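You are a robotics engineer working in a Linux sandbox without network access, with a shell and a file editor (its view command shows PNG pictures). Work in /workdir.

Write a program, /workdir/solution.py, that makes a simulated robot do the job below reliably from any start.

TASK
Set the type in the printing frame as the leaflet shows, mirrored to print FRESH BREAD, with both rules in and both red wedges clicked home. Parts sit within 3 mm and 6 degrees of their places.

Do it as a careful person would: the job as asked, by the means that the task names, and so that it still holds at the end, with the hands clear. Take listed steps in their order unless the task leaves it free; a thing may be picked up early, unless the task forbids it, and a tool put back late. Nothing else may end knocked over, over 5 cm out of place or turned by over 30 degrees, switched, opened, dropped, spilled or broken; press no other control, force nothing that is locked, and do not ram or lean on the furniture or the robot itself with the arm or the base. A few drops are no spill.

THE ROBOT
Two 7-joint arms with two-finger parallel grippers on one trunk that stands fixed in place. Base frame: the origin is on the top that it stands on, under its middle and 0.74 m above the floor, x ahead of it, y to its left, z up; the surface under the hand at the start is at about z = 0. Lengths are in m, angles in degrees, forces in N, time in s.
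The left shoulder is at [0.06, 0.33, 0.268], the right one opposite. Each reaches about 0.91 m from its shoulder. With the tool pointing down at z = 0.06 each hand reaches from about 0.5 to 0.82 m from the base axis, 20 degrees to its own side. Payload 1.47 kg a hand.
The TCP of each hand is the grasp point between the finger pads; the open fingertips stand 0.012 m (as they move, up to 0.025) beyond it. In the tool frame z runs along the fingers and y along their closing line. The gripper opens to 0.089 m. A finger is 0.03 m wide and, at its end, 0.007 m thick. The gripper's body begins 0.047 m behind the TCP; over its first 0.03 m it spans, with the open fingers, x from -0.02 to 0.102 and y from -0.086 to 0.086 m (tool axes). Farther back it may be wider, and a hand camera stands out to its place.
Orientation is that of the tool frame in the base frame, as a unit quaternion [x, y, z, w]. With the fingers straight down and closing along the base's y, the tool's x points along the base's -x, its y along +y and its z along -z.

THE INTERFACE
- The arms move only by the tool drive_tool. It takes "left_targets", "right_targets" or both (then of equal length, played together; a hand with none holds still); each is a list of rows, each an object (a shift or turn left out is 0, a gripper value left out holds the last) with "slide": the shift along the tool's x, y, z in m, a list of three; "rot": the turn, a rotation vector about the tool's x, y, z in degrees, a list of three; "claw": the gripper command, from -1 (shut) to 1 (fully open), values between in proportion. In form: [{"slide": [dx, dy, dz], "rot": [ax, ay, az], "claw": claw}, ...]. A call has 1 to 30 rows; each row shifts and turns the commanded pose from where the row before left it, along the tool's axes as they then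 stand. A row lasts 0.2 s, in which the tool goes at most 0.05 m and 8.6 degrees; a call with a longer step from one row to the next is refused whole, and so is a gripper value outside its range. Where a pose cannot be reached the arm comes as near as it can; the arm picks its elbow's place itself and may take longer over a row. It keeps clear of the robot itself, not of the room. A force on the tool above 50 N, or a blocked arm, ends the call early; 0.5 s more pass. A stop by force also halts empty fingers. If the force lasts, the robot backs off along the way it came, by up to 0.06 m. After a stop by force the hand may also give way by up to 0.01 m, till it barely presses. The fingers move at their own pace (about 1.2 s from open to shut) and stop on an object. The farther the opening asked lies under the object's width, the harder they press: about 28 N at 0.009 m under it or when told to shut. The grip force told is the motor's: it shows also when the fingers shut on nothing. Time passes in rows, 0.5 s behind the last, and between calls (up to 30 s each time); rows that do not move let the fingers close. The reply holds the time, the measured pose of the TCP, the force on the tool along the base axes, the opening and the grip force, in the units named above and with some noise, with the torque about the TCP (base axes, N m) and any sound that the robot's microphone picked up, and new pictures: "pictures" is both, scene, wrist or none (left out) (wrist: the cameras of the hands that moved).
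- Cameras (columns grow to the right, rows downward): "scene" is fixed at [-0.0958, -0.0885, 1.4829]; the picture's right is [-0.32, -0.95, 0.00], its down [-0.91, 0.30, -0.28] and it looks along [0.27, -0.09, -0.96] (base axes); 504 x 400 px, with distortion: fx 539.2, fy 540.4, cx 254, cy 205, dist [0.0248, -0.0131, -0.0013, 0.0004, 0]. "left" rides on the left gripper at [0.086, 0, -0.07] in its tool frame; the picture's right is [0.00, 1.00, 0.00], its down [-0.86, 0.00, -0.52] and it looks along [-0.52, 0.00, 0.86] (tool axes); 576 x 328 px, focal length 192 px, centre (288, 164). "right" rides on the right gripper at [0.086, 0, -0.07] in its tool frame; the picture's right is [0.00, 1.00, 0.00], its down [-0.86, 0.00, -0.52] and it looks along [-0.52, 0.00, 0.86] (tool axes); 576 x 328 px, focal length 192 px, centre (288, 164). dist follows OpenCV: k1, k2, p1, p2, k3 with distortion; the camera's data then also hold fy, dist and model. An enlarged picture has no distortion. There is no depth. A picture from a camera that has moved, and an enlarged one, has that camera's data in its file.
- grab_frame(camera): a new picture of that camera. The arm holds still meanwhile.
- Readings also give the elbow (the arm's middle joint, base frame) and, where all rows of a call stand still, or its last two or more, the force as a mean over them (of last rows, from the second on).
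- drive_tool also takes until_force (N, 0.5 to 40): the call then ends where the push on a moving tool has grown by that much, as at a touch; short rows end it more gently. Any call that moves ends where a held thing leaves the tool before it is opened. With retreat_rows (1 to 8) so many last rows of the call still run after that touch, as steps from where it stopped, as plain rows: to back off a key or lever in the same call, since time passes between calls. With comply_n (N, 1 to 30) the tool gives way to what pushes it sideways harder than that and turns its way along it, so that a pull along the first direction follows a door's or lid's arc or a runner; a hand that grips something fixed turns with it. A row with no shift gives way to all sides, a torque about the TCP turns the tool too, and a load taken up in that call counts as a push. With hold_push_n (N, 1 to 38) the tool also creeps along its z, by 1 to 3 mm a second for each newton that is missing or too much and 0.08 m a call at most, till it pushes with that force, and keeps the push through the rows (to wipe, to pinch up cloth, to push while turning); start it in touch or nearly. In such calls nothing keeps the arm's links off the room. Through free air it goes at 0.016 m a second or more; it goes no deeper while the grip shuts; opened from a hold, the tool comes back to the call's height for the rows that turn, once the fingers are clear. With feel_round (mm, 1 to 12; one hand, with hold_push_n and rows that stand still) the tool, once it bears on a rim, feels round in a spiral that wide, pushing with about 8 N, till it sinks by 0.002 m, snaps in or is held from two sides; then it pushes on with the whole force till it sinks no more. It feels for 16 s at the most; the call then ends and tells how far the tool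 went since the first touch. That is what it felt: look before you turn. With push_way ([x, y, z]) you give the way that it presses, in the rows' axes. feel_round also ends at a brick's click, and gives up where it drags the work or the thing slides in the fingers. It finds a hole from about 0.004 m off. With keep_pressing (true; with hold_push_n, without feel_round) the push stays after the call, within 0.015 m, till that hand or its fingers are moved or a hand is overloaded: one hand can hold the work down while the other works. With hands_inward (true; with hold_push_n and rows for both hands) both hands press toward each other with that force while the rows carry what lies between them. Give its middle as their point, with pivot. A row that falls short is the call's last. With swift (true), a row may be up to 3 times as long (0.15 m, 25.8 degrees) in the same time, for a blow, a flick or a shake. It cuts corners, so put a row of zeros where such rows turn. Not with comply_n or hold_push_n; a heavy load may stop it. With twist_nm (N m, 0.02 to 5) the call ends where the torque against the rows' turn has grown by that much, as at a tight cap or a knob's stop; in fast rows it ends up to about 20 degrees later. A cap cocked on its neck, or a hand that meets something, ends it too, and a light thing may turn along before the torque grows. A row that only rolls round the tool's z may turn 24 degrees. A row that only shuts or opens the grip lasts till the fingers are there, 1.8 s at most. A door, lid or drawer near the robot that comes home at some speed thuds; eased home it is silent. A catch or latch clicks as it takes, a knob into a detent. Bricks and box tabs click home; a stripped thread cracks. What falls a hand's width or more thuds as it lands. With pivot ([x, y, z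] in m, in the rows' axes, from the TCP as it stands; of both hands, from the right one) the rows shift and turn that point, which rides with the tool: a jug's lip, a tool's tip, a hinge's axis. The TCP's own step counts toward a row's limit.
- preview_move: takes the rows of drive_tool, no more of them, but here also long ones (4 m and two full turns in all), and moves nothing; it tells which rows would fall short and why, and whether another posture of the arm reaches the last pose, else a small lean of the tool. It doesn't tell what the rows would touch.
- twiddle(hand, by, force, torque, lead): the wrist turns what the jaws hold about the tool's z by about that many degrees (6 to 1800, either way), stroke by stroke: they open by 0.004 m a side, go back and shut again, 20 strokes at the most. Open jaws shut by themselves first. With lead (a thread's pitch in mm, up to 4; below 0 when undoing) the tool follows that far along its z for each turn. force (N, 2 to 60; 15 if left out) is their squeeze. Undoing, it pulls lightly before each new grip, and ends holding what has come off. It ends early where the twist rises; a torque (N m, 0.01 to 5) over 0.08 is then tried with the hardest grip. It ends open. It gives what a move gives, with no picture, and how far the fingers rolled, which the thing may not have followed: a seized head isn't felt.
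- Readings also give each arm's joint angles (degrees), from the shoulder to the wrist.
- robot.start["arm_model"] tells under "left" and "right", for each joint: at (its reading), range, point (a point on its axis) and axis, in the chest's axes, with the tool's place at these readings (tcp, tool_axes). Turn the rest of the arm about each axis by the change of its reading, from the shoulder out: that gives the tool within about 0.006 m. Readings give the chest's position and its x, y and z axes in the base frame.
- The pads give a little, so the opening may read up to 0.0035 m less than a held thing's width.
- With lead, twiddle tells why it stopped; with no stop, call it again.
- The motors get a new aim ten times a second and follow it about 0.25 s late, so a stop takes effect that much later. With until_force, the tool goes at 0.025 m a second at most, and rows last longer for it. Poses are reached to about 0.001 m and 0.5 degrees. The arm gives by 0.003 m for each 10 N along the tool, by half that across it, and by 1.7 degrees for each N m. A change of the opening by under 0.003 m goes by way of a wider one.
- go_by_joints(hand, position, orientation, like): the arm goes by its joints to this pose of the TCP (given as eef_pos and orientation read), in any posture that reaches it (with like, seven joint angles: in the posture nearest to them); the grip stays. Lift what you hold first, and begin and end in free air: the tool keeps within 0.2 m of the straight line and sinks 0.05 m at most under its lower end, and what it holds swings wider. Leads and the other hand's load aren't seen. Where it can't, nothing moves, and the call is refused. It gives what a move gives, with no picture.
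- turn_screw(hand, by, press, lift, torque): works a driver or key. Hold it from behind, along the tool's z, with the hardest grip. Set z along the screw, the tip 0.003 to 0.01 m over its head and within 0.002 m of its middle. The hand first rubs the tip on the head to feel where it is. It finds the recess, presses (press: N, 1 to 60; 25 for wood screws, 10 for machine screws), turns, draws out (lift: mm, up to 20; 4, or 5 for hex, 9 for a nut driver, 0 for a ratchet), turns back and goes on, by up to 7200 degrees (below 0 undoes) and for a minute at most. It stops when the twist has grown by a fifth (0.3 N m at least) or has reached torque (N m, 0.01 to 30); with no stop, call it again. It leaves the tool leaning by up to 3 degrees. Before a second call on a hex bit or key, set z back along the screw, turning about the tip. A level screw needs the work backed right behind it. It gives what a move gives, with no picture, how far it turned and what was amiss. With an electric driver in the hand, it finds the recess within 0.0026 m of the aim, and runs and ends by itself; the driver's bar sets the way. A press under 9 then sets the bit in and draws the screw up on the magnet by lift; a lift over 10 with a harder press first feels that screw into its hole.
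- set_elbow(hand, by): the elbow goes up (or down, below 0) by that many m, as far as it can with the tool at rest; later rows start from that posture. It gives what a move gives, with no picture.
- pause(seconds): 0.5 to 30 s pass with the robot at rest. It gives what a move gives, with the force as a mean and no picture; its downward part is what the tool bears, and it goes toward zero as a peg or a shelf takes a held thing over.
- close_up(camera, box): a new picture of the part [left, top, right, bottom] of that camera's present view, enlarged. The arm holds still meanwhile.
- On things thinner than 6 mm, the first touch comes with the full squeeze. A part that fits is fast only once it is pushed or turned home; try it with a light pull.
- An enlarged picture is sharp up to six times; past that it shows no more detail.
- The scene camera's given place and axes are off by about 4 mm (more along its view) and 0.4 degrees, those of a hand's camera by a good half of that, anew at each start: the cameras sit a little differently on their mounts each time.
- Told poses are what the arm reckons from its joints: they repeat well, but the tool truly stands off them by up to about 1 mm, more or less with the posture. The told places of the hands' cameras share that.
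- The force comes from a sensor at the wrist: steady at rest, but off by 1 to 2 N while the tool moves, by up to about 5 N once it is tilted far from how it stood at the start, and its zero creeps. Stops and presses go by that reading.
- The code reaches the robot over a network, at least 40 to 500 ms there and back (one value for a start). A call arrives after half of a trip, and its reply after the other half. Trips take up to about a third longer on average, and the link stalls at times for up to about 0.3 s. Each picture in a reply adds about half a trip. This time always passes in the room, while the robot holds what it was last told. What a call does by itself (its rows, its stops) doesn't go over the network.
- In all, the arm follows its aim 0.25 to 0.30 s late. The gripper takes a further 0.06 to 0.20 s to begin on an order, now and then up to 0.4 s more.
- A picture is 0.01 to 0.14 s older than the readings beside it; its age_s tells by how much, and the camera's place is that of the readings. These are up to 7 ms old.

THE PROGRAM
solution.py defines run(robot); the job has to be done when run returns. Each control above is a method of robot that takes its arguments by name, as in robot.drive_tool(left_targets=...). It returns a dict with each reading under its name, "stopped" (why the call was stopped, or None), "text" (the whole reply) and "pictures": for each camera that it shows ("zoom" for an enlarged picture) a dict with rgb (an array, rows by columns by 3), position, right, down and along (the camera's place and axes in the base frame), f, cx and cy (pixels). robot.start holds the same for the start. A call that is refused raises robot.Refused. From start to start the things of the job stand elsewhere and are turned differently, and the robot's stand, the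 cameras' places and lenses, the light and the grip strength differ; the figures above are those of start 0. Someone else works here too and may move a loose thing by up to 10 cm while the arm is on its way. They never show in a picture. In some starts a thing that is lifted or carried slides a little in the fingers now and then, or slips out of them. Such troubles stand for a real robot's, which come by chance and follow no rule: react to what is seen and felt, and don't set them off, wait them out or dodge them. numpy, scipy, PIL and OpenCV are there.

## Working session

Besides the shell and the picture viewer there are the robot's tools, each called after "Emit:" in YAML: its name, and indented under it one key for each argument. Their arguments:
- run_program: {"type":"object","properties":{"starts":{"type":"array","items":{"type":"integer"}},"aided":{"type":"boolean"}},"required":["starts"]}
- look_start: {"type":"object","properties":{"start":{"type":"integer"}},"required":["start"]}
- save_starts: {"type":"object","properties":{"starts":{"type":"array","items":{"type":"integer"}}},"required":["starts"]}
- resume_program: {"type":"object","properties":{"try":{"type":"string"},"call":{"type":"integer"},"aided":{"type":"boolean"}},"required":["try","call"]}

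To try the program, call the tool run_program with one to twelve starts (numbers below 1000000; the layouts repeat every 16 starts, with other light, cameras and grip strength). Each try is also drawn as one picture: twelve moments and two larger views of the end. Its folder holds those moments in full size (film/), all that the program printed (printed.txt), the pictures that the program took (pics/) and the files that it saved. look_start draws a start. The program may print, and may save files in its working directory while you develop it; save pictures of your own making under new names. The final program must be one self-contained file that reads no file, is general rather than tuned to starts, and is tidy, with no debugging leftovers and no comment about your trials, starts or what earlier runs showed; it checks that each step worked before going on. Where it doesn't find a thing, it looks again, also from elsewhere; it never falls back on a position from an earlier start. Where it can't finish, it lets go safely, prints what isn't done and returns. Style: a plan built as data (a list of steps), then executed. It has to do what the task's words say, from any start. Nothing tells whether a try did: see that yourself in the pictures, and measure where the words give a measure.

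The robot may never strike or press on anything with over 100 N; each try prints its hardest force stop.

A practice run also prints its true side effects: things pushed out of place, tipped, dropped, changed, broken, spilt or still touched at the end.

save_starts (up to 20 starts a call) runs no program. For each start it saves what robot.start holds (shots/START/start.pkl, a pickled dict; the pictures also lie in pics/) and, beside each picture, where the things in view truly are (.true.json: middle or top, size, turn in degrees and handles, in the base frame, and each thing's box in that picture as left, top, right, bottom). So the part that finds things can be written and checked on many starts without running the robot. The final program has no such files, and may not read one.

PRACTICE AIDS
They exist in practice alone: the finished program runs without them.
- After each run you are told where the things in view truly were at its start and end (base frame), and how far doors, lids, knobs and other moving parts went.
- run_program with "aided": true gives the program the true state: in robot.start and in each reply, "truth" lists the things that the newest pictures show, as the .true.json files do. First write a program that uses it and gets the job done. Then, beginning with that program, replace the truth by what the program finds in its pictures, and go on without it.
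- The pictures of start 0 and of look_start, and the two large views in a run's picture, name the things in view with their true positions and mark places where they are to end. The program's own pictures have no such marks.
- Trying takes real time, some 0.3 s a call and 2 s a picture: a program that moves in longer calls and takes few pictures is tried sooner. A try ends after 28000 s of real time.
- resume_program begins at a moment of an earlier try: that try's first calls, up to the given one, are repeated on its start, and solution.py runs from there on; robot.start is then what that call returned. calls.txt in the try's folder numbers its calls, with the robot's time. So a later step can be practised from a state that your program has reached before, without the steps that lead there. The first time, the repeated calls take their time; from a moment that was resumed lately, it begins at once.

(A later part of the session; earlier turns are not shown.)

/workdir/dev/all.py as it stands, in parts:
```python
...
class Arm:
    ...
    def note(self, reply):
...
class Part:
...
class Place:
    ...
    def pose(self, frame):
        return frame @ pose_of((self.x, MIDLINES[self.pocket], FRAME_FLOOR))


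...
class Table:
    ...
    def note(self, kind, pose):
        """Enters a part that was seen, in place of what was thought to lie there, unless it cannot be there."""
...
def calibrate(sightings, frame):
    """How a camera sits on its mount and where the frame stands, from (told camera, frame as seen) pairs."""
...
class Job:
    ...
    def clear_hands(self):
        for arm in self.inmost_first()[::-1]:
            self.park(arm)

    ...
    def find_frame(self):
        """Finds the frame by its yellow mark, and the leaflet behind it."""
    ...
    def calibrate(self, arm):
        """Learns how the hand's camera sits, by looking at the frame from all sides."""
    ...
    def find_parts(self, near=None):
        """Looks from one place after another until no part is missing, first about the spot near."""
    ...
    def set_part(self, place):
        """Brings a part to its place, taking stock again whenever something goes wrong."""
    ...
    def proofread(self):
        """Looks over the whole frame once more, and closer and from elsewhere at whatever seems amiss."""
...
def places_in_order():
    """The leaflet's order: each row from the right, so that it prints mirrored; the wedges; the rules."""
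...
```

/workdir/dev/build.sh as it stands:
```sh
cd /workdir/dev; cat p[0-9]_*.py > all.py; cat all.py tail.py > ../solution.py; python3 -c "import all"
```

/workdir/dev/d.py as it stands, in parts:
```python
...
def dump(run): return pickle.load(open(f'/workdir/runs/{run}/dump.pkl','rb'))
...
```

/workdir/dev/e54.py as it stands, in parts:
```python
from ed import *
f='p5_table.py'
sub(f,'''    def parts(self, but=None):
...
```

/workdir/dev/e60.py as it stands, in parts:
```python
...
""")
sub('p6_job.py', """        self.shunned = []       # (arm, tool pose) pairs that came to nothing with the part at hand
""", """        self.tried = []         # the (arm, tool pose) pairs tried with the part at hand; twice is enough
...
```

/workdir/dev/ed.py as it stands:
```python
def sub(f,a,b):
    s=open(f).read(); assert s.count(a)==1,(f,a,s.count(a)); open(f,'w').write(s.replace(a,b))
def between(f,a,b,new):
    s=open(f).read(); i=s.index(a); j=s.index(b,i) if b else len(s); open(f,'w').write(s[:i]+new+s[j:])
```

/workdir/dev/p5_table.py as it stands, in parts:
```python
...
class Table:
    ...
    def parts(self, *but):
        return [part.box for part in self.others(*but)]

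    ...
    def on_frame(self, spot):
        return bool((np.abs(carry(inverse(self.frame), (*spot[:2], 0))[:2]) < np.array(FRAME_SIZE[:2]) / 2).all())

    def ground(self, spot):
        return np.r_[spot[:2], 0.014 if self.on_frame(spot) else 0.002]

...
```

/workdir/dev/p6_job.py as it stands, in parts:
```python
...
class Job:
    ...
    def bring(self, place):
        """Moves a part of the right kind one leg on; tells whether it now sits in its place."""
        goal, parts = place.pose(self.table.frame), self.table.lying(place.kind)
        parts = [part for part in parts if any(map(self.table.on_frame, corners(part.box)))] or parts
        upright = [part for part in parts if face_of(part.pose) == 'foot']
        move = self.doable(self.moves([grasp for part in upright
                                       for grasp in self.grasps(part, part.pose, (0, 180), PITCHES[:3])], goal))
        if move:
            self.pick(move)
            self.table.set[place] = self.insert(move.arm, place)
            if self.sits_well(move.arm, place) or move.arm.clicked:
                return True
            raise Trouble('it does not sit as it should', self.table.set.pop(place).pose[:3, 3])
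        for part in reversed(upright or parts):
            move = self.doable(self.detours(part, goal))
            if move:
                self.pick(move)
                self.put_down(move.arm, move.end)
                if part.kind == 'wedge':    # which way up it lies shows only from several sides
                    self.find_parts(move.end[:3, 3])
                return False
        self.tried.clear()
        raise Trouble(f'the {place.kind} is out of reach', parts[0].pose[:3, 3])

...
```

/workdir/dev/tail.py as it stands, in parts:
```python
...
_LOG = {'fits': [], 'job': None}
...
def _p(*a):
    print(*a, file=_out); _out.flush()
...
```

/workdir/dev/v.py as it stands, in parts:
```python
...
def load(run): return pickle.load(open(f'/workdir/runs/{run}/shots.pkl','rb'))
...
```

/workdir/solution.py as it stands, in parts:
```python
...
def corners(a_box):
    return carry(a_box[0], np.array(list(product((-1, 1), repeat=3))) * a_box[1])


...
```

```bash
cd /workdir/dev; cp all.py final_v1.py; cat > res2.py <<'E'

# ---- harness: goes on from a moment of an earlier try, finding the frame anew
def run(robot):
    robot.start = pickle.load(open('/workdir/shots/%d/start.pkl' % START, 'rb'))
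    job = Job(robot, places_in_order())
    reply = robot.pause(seconds=0.5)
    T = job.table
    for a in job.arms: a.note(reply)
    try:
        job.clear_hands(); job.find_frame()
        for a in job.arms: job.calibrate(a)
        T.set = {p: Part(p.kind, p.pose(T.frame)) for p in job.places[:DONE]}
        job.find_parts(job.places[DONE].pose(T.frame)[:3, 3])
        for place in job.places[DONE:]:
            job.set_part(place)
        job.proofread(); job.clear_hands()
    except Trouble:
        _p(traceback.format_exc())
    finally:
        pickle.dump(dict(pics=_PICS, fits=_LOG['fits'], frame=T.frame, leaflet=T.leaflet, loose=[(p.kind, p.pose) for p in T.loose], set=[(k.kind, k.pocket, k.x, p.pose) for k, p in T.set.items()]), open('dump.pkl', 'wb'))
START, DONE = 253, 12
E
sh build.sh; cat res2.py >> ../solution.py
```

```text
(no output)
```

Emit:
resume_program:
  try: "035_start253"
  call: 506

```text
start 253: the program ran to its end; ended at 1578 s after 359 calls; force stops 0; side effects: none; picture: runs/037_start253/film.png
truly, at the start (base frame, m): letter f block middle [0.51, -0.353, 0.012], turned -55.0 degrees; letter e block middle [0.436, -0.081, 0.012], turned 154.0 degrees; letter s block middle [0.6, 0.204, 0.012], turned 177.0 degrees; letter h block middle [0.29, -0.34, 0.016], turned 55.0 degrees; letter b block middle [0.384, -0.421, 0.016], turned 97.0 degrees; letter r block middle [0.201, -0.376, 0.012], turned -91.0 degrees; letter e block middle [0.11, 0.149, 0.012], turned -120.0 degrees; letter a block middle [0.458, 0.309, 0.016], turned 170.0 degrees; letter d block middle [0.457, 0.202, 0.016], turned 79.0 degrees; line rule middle [0.46, 0.025, 0.012], turned -26.0 degrees; line rule middle [0.406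, -0.262, 0.012], turned 163.0 degrees; locking wedge middle [0.14, -0.236, 0.011], turned -101.0 degrees; locking wedge middle [0.179, -0.07, 0.011], turned 170.0 degrees; letter k block middle [0.355, 0.153, 0.016], turned -88.0 degrees; letter p block middle [0.355, -0.353, 0.016], turned -173.0 degrees; type tray middle [0.355, 0.225, 0.006], turned -90.0 degrees
truly, at the end (base frame, m): letter f block middle [0.336, -0.169, 0.02], turned -90.0 degrees; letter r block middle [0.337, -0.139, 0.02], turned -90.0 degrees; letter e block middle [0.337, -0.109, 0.02], turned -90.0 degrees; letter s block middle [0.337, -0.08, 0.02], turned -90.0 degrees; letter h block middle [0.336, -0.049, 0.02], turned -90.0 degrees; letter b block middle [0.283, -0.171, 0.02], turned -90.0 degrees; letter r block middle [0.283, -0.14, 0.02], turned -90.0 degrees; letter e block middle [0.283, -0.11, 0.02], turned -90.0 degrees; letter a block middle [0.284, -0.079, 0.02], turned -90.0 degrees; letter d block middle [0.284, -0.046, 0.02], turned -90.0 degrees; line rule middle [0.38, -0.106, 0.02], turned -90.0 degrees; line rule middle [0.24, -0.106, 0.02], turned 90.0 degrees; locking wedge middle [0.283, -0.019, 0.019], turned -90.0 degrees; locking wedge middle [0.337, -0.024, 0.019], turned -90.0 degrees; type tray middle [0.355, -0.425, 0.006], turned -90.0 degrees; letter p block middle [0.355, -0.353, 0.016], turned -173.0 degrees
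Trouble with the rule in the far slot: the rule is out of reach.
Trouble with the rule in the far slot: the rule is out of reach.
Trouble with the rule in the near slot: the fingers missed the rule.
Trouble with the rule in the near slot: the fingers missed the rule.
```

```bash
cd /workdir/dev; cp final_v1.py ../solution.py; cut -c1-260 ../runs/037_start253/log.txt | grep -v "identify.*None\|head pan\|stops so far\|fit sh\|straighten" | head -120
```

```text
> calibrate (left) t=931 cpu=36 sw [19, 32]
   mount 2 [-0.15 -0.99  2.46] [0.03 0.12 0.07] frame <0.3093 -0.1016 0.0000 y-90.0 t0.0> res [(0.0, -0.0, -0.0), (-0.0, 0.0, 0.1)] leaflet <0.5567 -0.1039 0.0000 y-90.1 t0.0>
> calibrate (right) t=978 cpu=37 sw [24, 14]
   mount 3 [-0.19  0.74  1.06] [-0.12  0.11  0.07] frame <0.3102 -0.0998 0.0000 y-90.1 t0.0> res [(0.0, -0.2, -0.0), (-0.2, 0.2, 0.0), (0.2, -0.0, 0.0)] leaflet <0.5567 -0.1039 0.0000 y-90.1 t0.0>
> find_parts ([ 0.38 -0.11  0.01]) t=1004 cpu=37 sw [30, 34]
  < identify (right, type, [0.48 0.02 0.  ]) -> Part(rule <0.4582 0.0293 -0.0042 y153.0 t1.0>)
> examine (type, [ 0.39 -0.13  0.01]) t=1012 cpu=40 sw [30, 73]
    fallen rule [32, 33, 34, 35] 0.926 near end <0.3874 -0.1296 0.0179 y-89.8 t1.9> | near end 0.932 t1, near end 0.926 t2, near end 0.809 t6, near end 0.807 t0, foot 0.545 t3, foot 0.545 t3, foot 0.523 t2
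> set_part (the rule in the far slot) t=1061 cpu=49 sw [19, 58]
> find_parts (None) t=1061 cpu=49 sw [19, 58]
> pick (Move(11.6 right Hold(kind='rule', face='far end', turn=180, pitch=-30, slant=0, depth=0.007, slide=0.0) <0.3986 -0.1295 0.0239 y60.7 t90.0> <0.4512 -0.1200 0.0801 y-0.0 t90.0>)) t=1061 cpu=49 sw [19, 58]
    sketch rule [36] {'height': 0.0005} 0.975 near end <0.3874 -0.1295 0.0181 y-90.0 t1.2>
    drive 7 {'until_force': 6} <0.3862 -0.1159 0.0486 y-90.0 t150.0> F [-0.6, 0.5, 1.0] w 0.0336  
> put_down (right, <0.4512 -0.1200 0.0801 y-0.0 t90.0>) t=1085 cpu=49 sw [19, 56]
    HIGH CARRY 0.1412034285714286 [33.15  0.39  0.08 56.81] -> [26.2   0.42  0.14 63.8 ]
    drive 14 {'until_force': 4} <0.4390 -0.1431 0.1005 y-89.9 t120.1> F [-1.5, 0.4, 1.0] w 0.0232 row 9 (right hand): TOUCH 
> find_parts (None) t=1098 cpu=49 sw [19, 25]
## Trouble with the rule in the far slot: the rule is out of reach.
> find_parts ([ 0.46  0.03 -0.  ]) t=1098 cpu=59 sw [19, 25]
  < identify (left, type, [0.5  0.01 0.  ]) -> Part(rule <0.4586 0.0231 -0.0001 y153.5 t0.7>)
> examine (wedge, [ 0.33 -0.02  0.01]) t=1119 cpu=59 sw [120, 25]
> examine (type, [ 0.3  -0.07  0.01]) t=1119 cpu=59 sw [120, 25]
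## Trouble with the rule in the far slot: the rule is out of reach.
> find_parts ([ 0.45 -0.12  0.08]) t=1143 cpu=75 sw [18, 25]
> examine (type, [ 0.36 -0.12  0.01]) t=1151 cpu=76 sw [18, 94]
    fallen rule [43, 44, 45, 46] 0.914 near end <0.4271 -0.2077 -0.0011 y-111.3 t3.6> | near end 0.914 t4, near end 0.830 t1, near end 0.702 t2, near end 0.669 t1, foot 0.334 t9, foot 0.334 t9, foot 0.277 t6
> pick (Move(0.1 left Hold(kind='rule', face='foot', turn=180, pitch=0, slant=0, depth=0.007, slide=0.0) <0.4586 0.0231 -0.0001 y-26.5 t0.0> <0.3801 -0.1060 0.0080 y-90.1 t0.0>)) t=1209 cpu=89 sw [2, 26]
    drive 6 {'until_force': 6} <0.4584 0.0242 0.0385 y153.7 t180.0> F [0.2, -0.4, -0.8] w 0.0237  
> insert (left, the rule in the far slot) t=1228 cpu=90 sw [40, 26]
    fit sight_load rule pic 48 [ 1.2  -0.23 -0.44] [ 0.02 -0.44  0.16] sup 0.65
    fit sight_frame frame pic 49 [ 1.25 -0.82  0.3 ] [-0.13 -0.14  0.04] sup 0.54
    drive 4 {'until_force': 6} <0.3795 -0.1059 0.0601 y89.7 t179.7> F [-0.1, -0.4, -0.9] w 0.012  
    settle [-0.27  0.1  -0.49] [ 0.14 -0.03  0.08] 0.0s
    drive 10 {'until_force': 4} <0.3798 -0.1058 0.0487 y89.7 t179.7> F [-0.5, -0.3, -0.9] w 0.012  
    drive 7 {'until_force': 4} <0.3802 -0.1062 0.0467 y89.7 t179.8> F [-0.2, 0.0, 0.0] w 0.012 row 7 (left hand): TOUCH 
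  < insert  -> Part(rule <0.3800 -0.1073 0.0093 y-90.2 t0.3>)
    fit sight_frame frame pic 50 [ 1.11 -0.65  0.34] [-0.11 -0.15  0.05] sup 0.54
  < sits_well (left, the rule in the far slot) -> True
> set_part (the rule in the near slot) t=1245 cpu=90 sw [52, 26]
> find_parts (None) t=1245 cpu=90 sw [52, 26]
> pick (Move(1.2 right Hold(kind='rule', face='near end', turn=0, pitch=0, slant=0, depth=0.007, slide=0.0) <0.4378 -0.2119 0.0042 y-107.3 t86.4> <0.3721 0.2021 0.0060 y135.0 t90.0>)) t=1256 cpu=93 sw [13, 26]
    sketch rule [52] {'height': 0.0005} 0.966 near end <0.4227 -0.2178 -0.0007 y-111.4 t3.9>
    drive 7 {'until_force': 6} <0.4253 -0.2191 0.0340 y-111.4 t175.9> F [0.8, -0.1, 1.6] w 0.0331 row 7 (right hand): TOUCH 
## Trouble with the rule in the near slot: the fingers missed the rule.
> find_parts ([ 0.44 -0.21  0.  ]) t=1278 cpu=94 sw [13, 28]
> examine (type, [ 0.43 -0.22  0.  ]) t=1285 cpu=95 sw [13, 78]
    fallen rule [57, 58, 59, 60] 0.966 near end <0.4218 -0.2222 0.0004 y-111.3 t0.3> | near end 0.966 t0, near end 0.965 t1, near end 0.873 t11, near end 0.867 t3, foot 0.757 t3, foot 0.757 t3, foot 0.690 t3
> examine (type, [ 0.37 -0.35  0.  ]) t=1306 cpu=104 sw [13, 64]
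> pick (Move(0.8 right Hold(kind='rule', face='near end', turn=180, pitch=0, slant=0, depth=0.007, slide=0.0) <0.4322 -0.2262 0.0064 y-111.2 t90.0> <0.4288 -0.0300 0.0060 y90.0 t90.0>)) t=1306 cpu=105 sw [13, 64]
    sketch rule [61] {'height': 0.0005} 0.981 near end <0.4224 -0.2214 0.0003 y-111.3 t0.9>
    drive 7 {'until_force': 6} <0.4231 -0.2215 0.0355 y68.4 t179.7> F [0.8, 0.0, 1.9] w 0.0329 row 7 (right hand): TOUCH 
## Trouble with the rule in the near slot: the fingers missed the rule.
> find_parts ([ 0.43 -0.23  0.01]) t=1342 cpu=106 sw [13, 18]
> examine (type, [ 0.43 -0.22  0.  ]) t=1348 cpu=107 sw [13, 67]
    fallen rule [71, 72, 73, 74] 0.968 near end <0.4218 -0.2222 0.0001 y-111.4 t0.3> | near end 0.968 t0, near end 0.967 t1, near end 0.870 t4, near end 0.867 t4, foot 0.284 t9, foot 0.284 t9, foot 0.261 t4
> examine (type, [ 0.37 -0.35  0.  ]) t=1373 cpu=118 sw [13, 49]
    unreachable left [55.16  0.36  0.32  0.01] -> [-56.77   0.66   0.03 125.38  -0.    -0.     0.  ]
    unreachable left [55.16  0.36  0.32  0.01] -> [-56.77   0.66   0.03 -54.62   0.     0.    -0.  ]
> pick (Move(3.8 right Hold(kind='rule', face='near end', turn=180, pitch=-12, slant=0, depth=0.007, slide=0.0) <0.4322 -0.2263 0.0061 y-111.5 t90.0> <0.4288 -0.0300 0.0060 y90.0 t90.0>)) t=1394 cpu=119 sw [13, 29]
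    sketch rule [75] {'height': 0.0005} 0.986 near end <0.4225 -0.2213 0.0000 y-111.3 t1.1>
    drive 7 {'until_force': 6} <0.4216 -0.2272 0.0316 y68.7 t168.0> F [-0.1, -2.7, 3.4] w 0.0329  
> put_down (right, <0.4288 -0.0300 0.0060 y90.0 t90.0>) t=1411 cpu=119 sw [13, 83]
    drive 14 {'until_force': 4} <0.4407 -0.0240 0.0309 y-89.9 t168.0> F [-1.4, -0.1, 2.1] w 0.0232 row 14 (right hand): TOUCH 
> find_parts (None) t=1437 cpu=119 sw [13, 19]
> pick (Move(12.1 right Hold(kind='rule', face='far end', turn=180, pitch=-30, slant=0, depth=0.007, slide=0.0) <0.4288 -0.0300 0.0060 y-118.9 t90.0> <0.4512 -0.0300 0.0801 y-0.0 t90.0>)) t=1437 cpu=119 sw [13, 19]
    sketch rule [76] {'height': 0.0005} 0.990 near end <0.4408 -0.0321 -0.0002 y90.2 t0.5>
    drive 8 {'until_force': 6} <0.4417 -0.0448 0.0291 y90.3 t149.7> F [-1.7, -0.2, 1.2] w 0.0331  
> put_down (right, <0.4512 -0.0300 0.0801 y-0.0 t90.0>) t=1454 cpu=119 sw [13, 66]
    HIGH CARRY 0.1412034285714286 [  36.78    0.48    0.08 -126.66] -> [36.12  0.47  0.14 53.88]
    drive 15 {'until_force': 4} <0.4387 -0.0533 0.0944 y-90.3 t120.2> F [-1.4, 0.0, 0.8] w 0.0232 row 14 (right hand): TOUCH 
> find_parts (None) t=1473 cpu=119 sw [13, 3]
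> pick (Move(12.2 left Hold(kind='rule', face='left side', turn=0, pitch=-30, slant=0, depth=0.007, slide=0.0) <0.4512 -0.0300 0.0801 y-0.0 t90.0> <0.4400 -0.0300 0.0000 y90.0 t0.0>)) t=1479 cpu=120 sw [13, 7]
    sketch rule [77] {'height': 0.0005} 0.873 left side <0.4357 -0.0317 0.0001 y1.1 t1.7>
    drive 7 {'until_force': 6} <0.4223 -0.0326 0.1520 y0.8 t150.1> F [-0.7, -0.3, -0.3] w 0.0232  
> put_down (left, <0.4400 -0.0300 0.0000 y90.0 t0.0>) t=1500 cpu=120 sw [67, 7]
    HIGH CARRY 0.2004 [ -44.97    0.51    0.2  -133.84] -> [-37.18   0.48   0.07 -52.82]
    drive 14 {'until_force': 4} <0.4397 0.0411 0.0264 y90.0 t119.5> F [-1.3, -2.7, 0.4] w 0.012 row 13 (left hand): TOUCH 
> find_parts (None) t=1526 cpu=120 sw [19, 7]
> pick (Move(0.1 left Hold(kind='rule', face='foot', turn=180, pitch=0, slant=0, depth=0.007, slide=0.0) <0.4400 -0.0300 0.0000 y-90.0 t0.0> <0.2400 -0.1057 0.0080 y-90.1 t0.0>)) t=1526 cpu=120 sw [19, 7]
    drive 7 {'until_force': 6} <0.4401 -0.0310 0.0377 y89.8 t179.7> F [-0.4, -0.8, -1.1] w 0.0232  
> insert (left, the rule in the near slot) t=1545 cpu=120 sw [53, 7]
    fit sight_load rule pic 79 [ 0.45  0.2  -0.46] [0.15 0.07 0.09] sup 0.97
    fit sight_frame frame pic 80 [ 1.15 -0.66  0.23] [-0.03 -0.09  0.15] sup 0.66
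    drive 4 {'until_force': 6} <0.2395 -0.1068 0.0607 y90.0 t180.0> F [-0.4, -0.7, -1.5] w 0.012  
    settle [ 0.35 -0.26 -0.97] [ 0.17 -0.16 -0.07] 0.0s
    drive 10 {'until_force': 4} <0.2393 -0.1067 0.0492 y90.0 t180.0> F [-0.1, -0.4, -1.2] w 0.012  
    drive 7 {'until_force': 4} <0.2395 -0.1072 0.0461 y90.0 t179.8> F [0.3, -1.0, -0.8] w 0.012 row 6 (left hand): TOUCH 
  < insert  -> Part(rule <0.2397 -0.1078 0.0086 y-89.9 t0.2>)
    fit sight_frame frame pic 81 [ 1.32 -0.86  0.33] [-0.05 -0.12  0.12] sup 0.62
  < sits_well (left, the rule in the near slot) -> True
> proofread () t=1562 cpu=121 sw [62, 7]
    fit sight_frame frame pic 83 [ 0.95 -0.89 -0.14] [ 0.07 -0.38  0.08] sup 0.96
```

```bash
cd /workdir/dev; cat > e62.py <<'E'
from ed import *
sub('p6_job.py', "parts = [part for part in parts if any(map(self.table.on_frame, corners(part.box)))] or parts",
 "parts = list(filter(self.table.in_the_way, parts)) or parts")
sub('p6_job.py', "for part in reversed(upright or parts):", "for part in sorted(parts[::-1], key=lambda part: part not in upright):")
sub('p5_table.py', "    def ground(self, spot):", '''    def in_the_way(self, part):
        """Whether a loose part lies on the frame or stands tall, so that it has to go first."""
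        return any(self.on_frame(tip) or tip[2] > 0.1 for tip in corners(part.box))

    def ground(self, spot):''')
E
python3 e62.py; sh build.sh; cat res2.py >> ../solution.py
```

```text
(no output)
```

Emit:
resume_program:
  try: "035_start253"
  call: 506

```text
start 253: the program ran to its end; ended at 1257 s after 218 calls; force stops 0; side effects: none; picture: runs/038_start253/film.png
truly, at the start (base frame, m): letter f block middle [0.51, -0.353, 0.012], turned -55.0 degrees; letter e block middle [0.436, -0.081, 0.012], turned 154.0 degrees; letter s block middle [0.6, 0.204, 0.012], turned 177.0 degrees; letter h block middle [0.29, -0.34, 0.016], turned 55.0 degrees; letter b block middle [0.384, -0.421, 0.016], turned 97.0 degrees; letter r block middle [0.201, -0.376, 0.012], turned -91.0 degrees; letter e block middle [0.11, 0.149, 0.012], turned -120.0 degrees; letter a block middle [0.458, 0.309, 0.016], turned 170.0 degrees; letter d block middle [0.457, 0.202, 0.016], turned 79.0 degrees; line rule middle [0.46, 0.025, 0.012], turned -26.0 degrees; line rule middle [0.406, -0.262, 0.012], turned 163.0 degrees; locking wedge middle [0.14, -0.236, 0.011], turned -101.0 degrees; locking wedge middle [0.179, -0.07, 0.011], turned 170.0 degrees; letter k block middle [0.355, 0.153, 0.016], turned -88.0 degrees; letter p block middle [0.355, -0.353, 0.016], turned -173.0 degrees; type tray middle [0.355, 0.225, 0.006], turned -90.0 degrees
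truly, at the end (base frame, m): letter f block middle [0.336, -0.169, 0.02], turned -90.0 degrees; letter r block middle [0.337, -0.139, 0.02], turned -90.0 degrees; letter e block middle [0.337, -0.109, 0.02], turned -90.0 degrees; letter s block middle [0.337, -0.08, 0.02], turned -90.0 degrees; letter h block middle [0.336, -0.049, 0.02], turned -90.0 degrees; letter b block middle [0.283, -0.171, 0.02], turned -90.0 degrees; letter r block middle [0.283, -0.14, 0.02], turned -90.0 degrees; letter e block middle [0.283, -0.11, 0.02], turned -90.0 degrees; letter a block middle [0.284, -0.079, 0.02], turned -90.0 degrees; letter d block middle [0.284, -0.046, 0.02], turned -90.0 degrees; line rule middle [0.38, -0.106, 0.02], turned -90.0 degrees; line rule middle [0.24, -0.106, 0.02], turned -90.0 degrees; locking wedge middle [0.283, -0.019, 0.019], turned -90.0 degrees; locking wedge middle [0.337, -0.024, 0.019], turned -90.0 degrees; type tray middle [0.355, -0.425, 0.006], turned -90.0 degrees; letter p block middle [0.355, -0.353, 0.016], turned -173.0 degrees
```

```bash
cd /workdir/dev; cp final_v1.py ../solution.py; d=$(ls -d ../runs/*_start253 | tail -1); echo $d; cut -c1-260 $d/log.txt | grep -v "identify.*None\|head pan\|stops so far\|fit s\|straighten" | head -90
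```

```text
../runs/038_start253
> calibrate (left) t=929 cpu=39 sw [20, 33]
   mount 3 [ 0.23 -1.23  2.21] [0.03 0.06 0.03] frame <0.3092 -0.1013 0.0000 y-90.0 t0.0> res [(0.3, -0.1, 0.0), (-0.1, -0.3, -0.2), (-0.2, 0.4, 0.2)] leaflet <0.5569 -0.1041 0.0000 y-90.2 t0.0>
> calibrate (right) t=979 cpu=40 sw [24, 14]
   mount 3 [-0.07  0.79  0.95] [-0.12  0.13  0.08] frame <0.3104 -0.0997 0.0000 y-90.1 t0.0> res [(0.1, -0.0, 0.0), (-0.1, -0.0, 0.1), (0.1, 0.0, -0.2)] leaflet <0.5569 -0.1041 0.0000 y-90.2 t0.0>
> find_parts ([ 0.38 -0.11  0.01]) t=1007 cpu=40 sw [19, 34]
  < identify (right, type, [0.47 0.02 0.  ]) -> Part(rule <0.4580 0.0290 -0.0037 y152.9 t1.0>)
> examine (type, [ 0.39 -0.13  0.01]) t=1014 cpu=43 sw [19, 73]
    fallen rule [33, 34, 35, 36] 0.920 near end <0.3874 -0.1295 0.0172 y-89.8 t0.7> | near end 0.924 t0, near end 0.920 t1, near end 0.807 t3, near end 0.800 t4, foot 0.535 t4, foot 0.535 t4, foot 0.514 t3
> set_part (the rule in the far slot) t=1062 cpu=52 sw [0, 57]
> find_parts (None) t=1062 cpu=52 sw [0, 57]
> pick (Move(11.6 right Hold(kind='rule', face='far end', turn=180, pitch=-30, slant=0, depth=0.007, slide=0.0) <0.3986 -0.1295 0.0232 y61.7 t90.0> <0.4512 -0.1200 0.0801 y-0.0 t90.0>)) t=1062 cpu=52 sw [0, 57]
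    sketch rule [37] {'height': 0.0005} 0.972 near end <0.3876 -0.1298 0.0177 y-89.9 t0.5>
    drive 8 {'until_force': 6} <0.3861 -0.1167 0.0477 y-90.2 t150.1> F [-0.6, 0.1, 1.5] w 0.0336  
> put_down (right, <0.4512 -0.1200 0.0801 y-0.0 t90.0>) t=1085 cpu=53 sw [0, 56]
    HIGH CARRY 0.1412034285714286 [32.95  0.39  0.08 57.35] -> [26.2   0.42  0.14 63.8 ]
    drive 14 {'until_force': 4} <0.4395 -0.1432 0.0935 y-89.9 t120.1> F [-1.4, 0.2, 0.7] w 0.0232 row 13 (right hand): TOUCH 
> find_parts (None) t=1099 cpu=53 sw [0, 25]
> pick (Move(12.1 left Hold(kind='rule', face='left side', turn=0, pitch=-30, slant=0, depth=0.007, slide=0.0) <0.4512 -0.1200 0.0801 y-0.0 t90.0> <0.4400 -0.1200 0.0000 y90.0 t0.0>)) t=1105 cpu=53 sw [0, 25]
    sketch rule [38] {'height': 0.0005} 0.906 left side <0.4347 -0.1221 0.0001 y-1.5 t0.6>
    drive 8 {'until_force': 6} <0.4211 -0.1214 0.1513 y-1.2 t150.1> F [-0.4, 0.4, 0.3] w 0.0232  
> put_down (left, <0.4400 -0.1200 0.0000 y90.0 t0.0>) t=1125 cpu=53 sw [47, 25]
    HIGH CARRY 0.2005 [ -51.47    0.58    0.2  -130.5 ] -> [-44.87   0.54   0.07 -45.13]
    drive 15 {'until_force': 4} <0.4399 -0.0488 0.0286 y90.3 t119.8> F [-0.9, -2.4, 1.9] w 0.012 row 12 (left hand): TOUCH 
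> find_parts (None) t=1154 cpu=53 sw [19, 25]
> pick (Move(0.1 left Hold(kind='rule', face='foot', turn=180, pitch=0, slant=0, depth=0.007, slide=0.0) <0.4580 0.0290 -0.0037 y-27.1 t0.0> <0.3803 -0.1059 0.0080 y-90.1 t0.0>)) t=1154 cpu=53 sw [19, 25]
    drive 7 {'until_force': 6} <0.4586 0.0241 0.0376 y153.7 t179.9> F [0.3, -0.5, -0.4] w 0.0228  
> insert (left, the rule in the far slot) t=1171 cpu=54 sw [58, 25]
    drive 4 {'until_force': 6} <0.3797 -0.1045 0.0626 y89.8 t179.7> F [0.3, -0.2, -0.2] w 0.012  
    settle [ 0.12 -0.01  0.53] [-0.07  0.09 -0.05] 1.2s
    drive 9 {'until_force': 4} <0.3799 -0.1057 0.0509 y89.8 t179.8> F [0.0, -0.5, -0.4] w 0.012  
    drive 7 {'until_force': 4} <0.3798 -0.1064 0.0492 y89.8 t179.7> F [0.6, -0.3, 0.4] w 0.012 row 6 (left hand): TOUCH 
  < insert  -> Part(rule <0.3791 -0.1077 0.0094 y-90.0 t0.5>)
  < sits_well (left, the rule in the far slot) -> True
> set_part (the rule in the near slot) t=1190 cpu=54 sw [64, 25]
> find_parts (None) t=1203 cpu=54 sw [14, 25]
> pick (Move(0.1 left Hold(kind='rule', face='foot', turn=180, pitch=0, slant=0, depth=0.007, slide=0.0) <0.4400 -0.1200 0.0000 y-90.0 t0.0> <0.2402 -0.1057 0.0080 y-90.1 t0.0>)) t=1203 cpu=54 sw [14, 25]
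    drive 7 {'until_force': 6} <0.4407 -0.1215 0.0371 y90.6 t179.6> F [0.2, -0.4, -0.5] w 0.0232  
> insert (left, the rule in the near slot) t=1224 cpu=55 sw [23, 25]
    drive 4 {'until_force': 6} <0.2396 -0.1072 0.0600 y90.2 t179.7> F [0.2, -0.6, -1.4] w 0.012  
    settle [ 0.06 -0.22 -0.62] [ 0.04 -0.34 -0.21] 0.0s
    drive 10 {'until_force': 4} <0.2396 -0.1074 0.0478 y90.0 t179.5> F [0.2, -0.6, -1.1] w 0.012  
    drive 7 {'until_force': 4} <0.2399 -0.1077 0.0454 y90.2 t179.6> F [0.0, -0.4, 0.1] w 0.012 row 6 (left hand): TOUCH 
  < insert  -> Part(rule <0.2396 -0.1076 0.0084 y-89.8 t0.1>)
  < sits_well (left, the rule in the near slot) -> True
> proofread () t=1241 cpu=55 sw [31, 25]
```

```bash
cd /workdir/dev; cat p[0-9]_*.py > all.py; cp all.py final_v2.py; cp all.py ../solution.py; diff final_v1.py final_v2.py; cd ..; python3 -c "import solution"; awk 'length>120' solution.py; md5sum solution.py
```

```text
1092a1093,1096
>     def in_the_way(self, part):
>         """Whether a loose part lies on the frame or stands tall, so that it has to go first."""
>         return any(self.on_frame(tip) or tip[2] > 0.1 for tip in corners(part.box))
> 
1763c1767
<         parts = [part for part in parts if any(map(self.table.on_frame, corners(part.box)))] or parts
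---
>         parts = list(filter(self.table.in_the_way, parts)) or parts
1773c1777
<         for part in reversed(upright or parts):
---
>         for part in sorted(parts[::-1], key=lambda part: part not in upright):
68e7dc8d0a6ef503dea0ecb25604c6eb  solution.py
```

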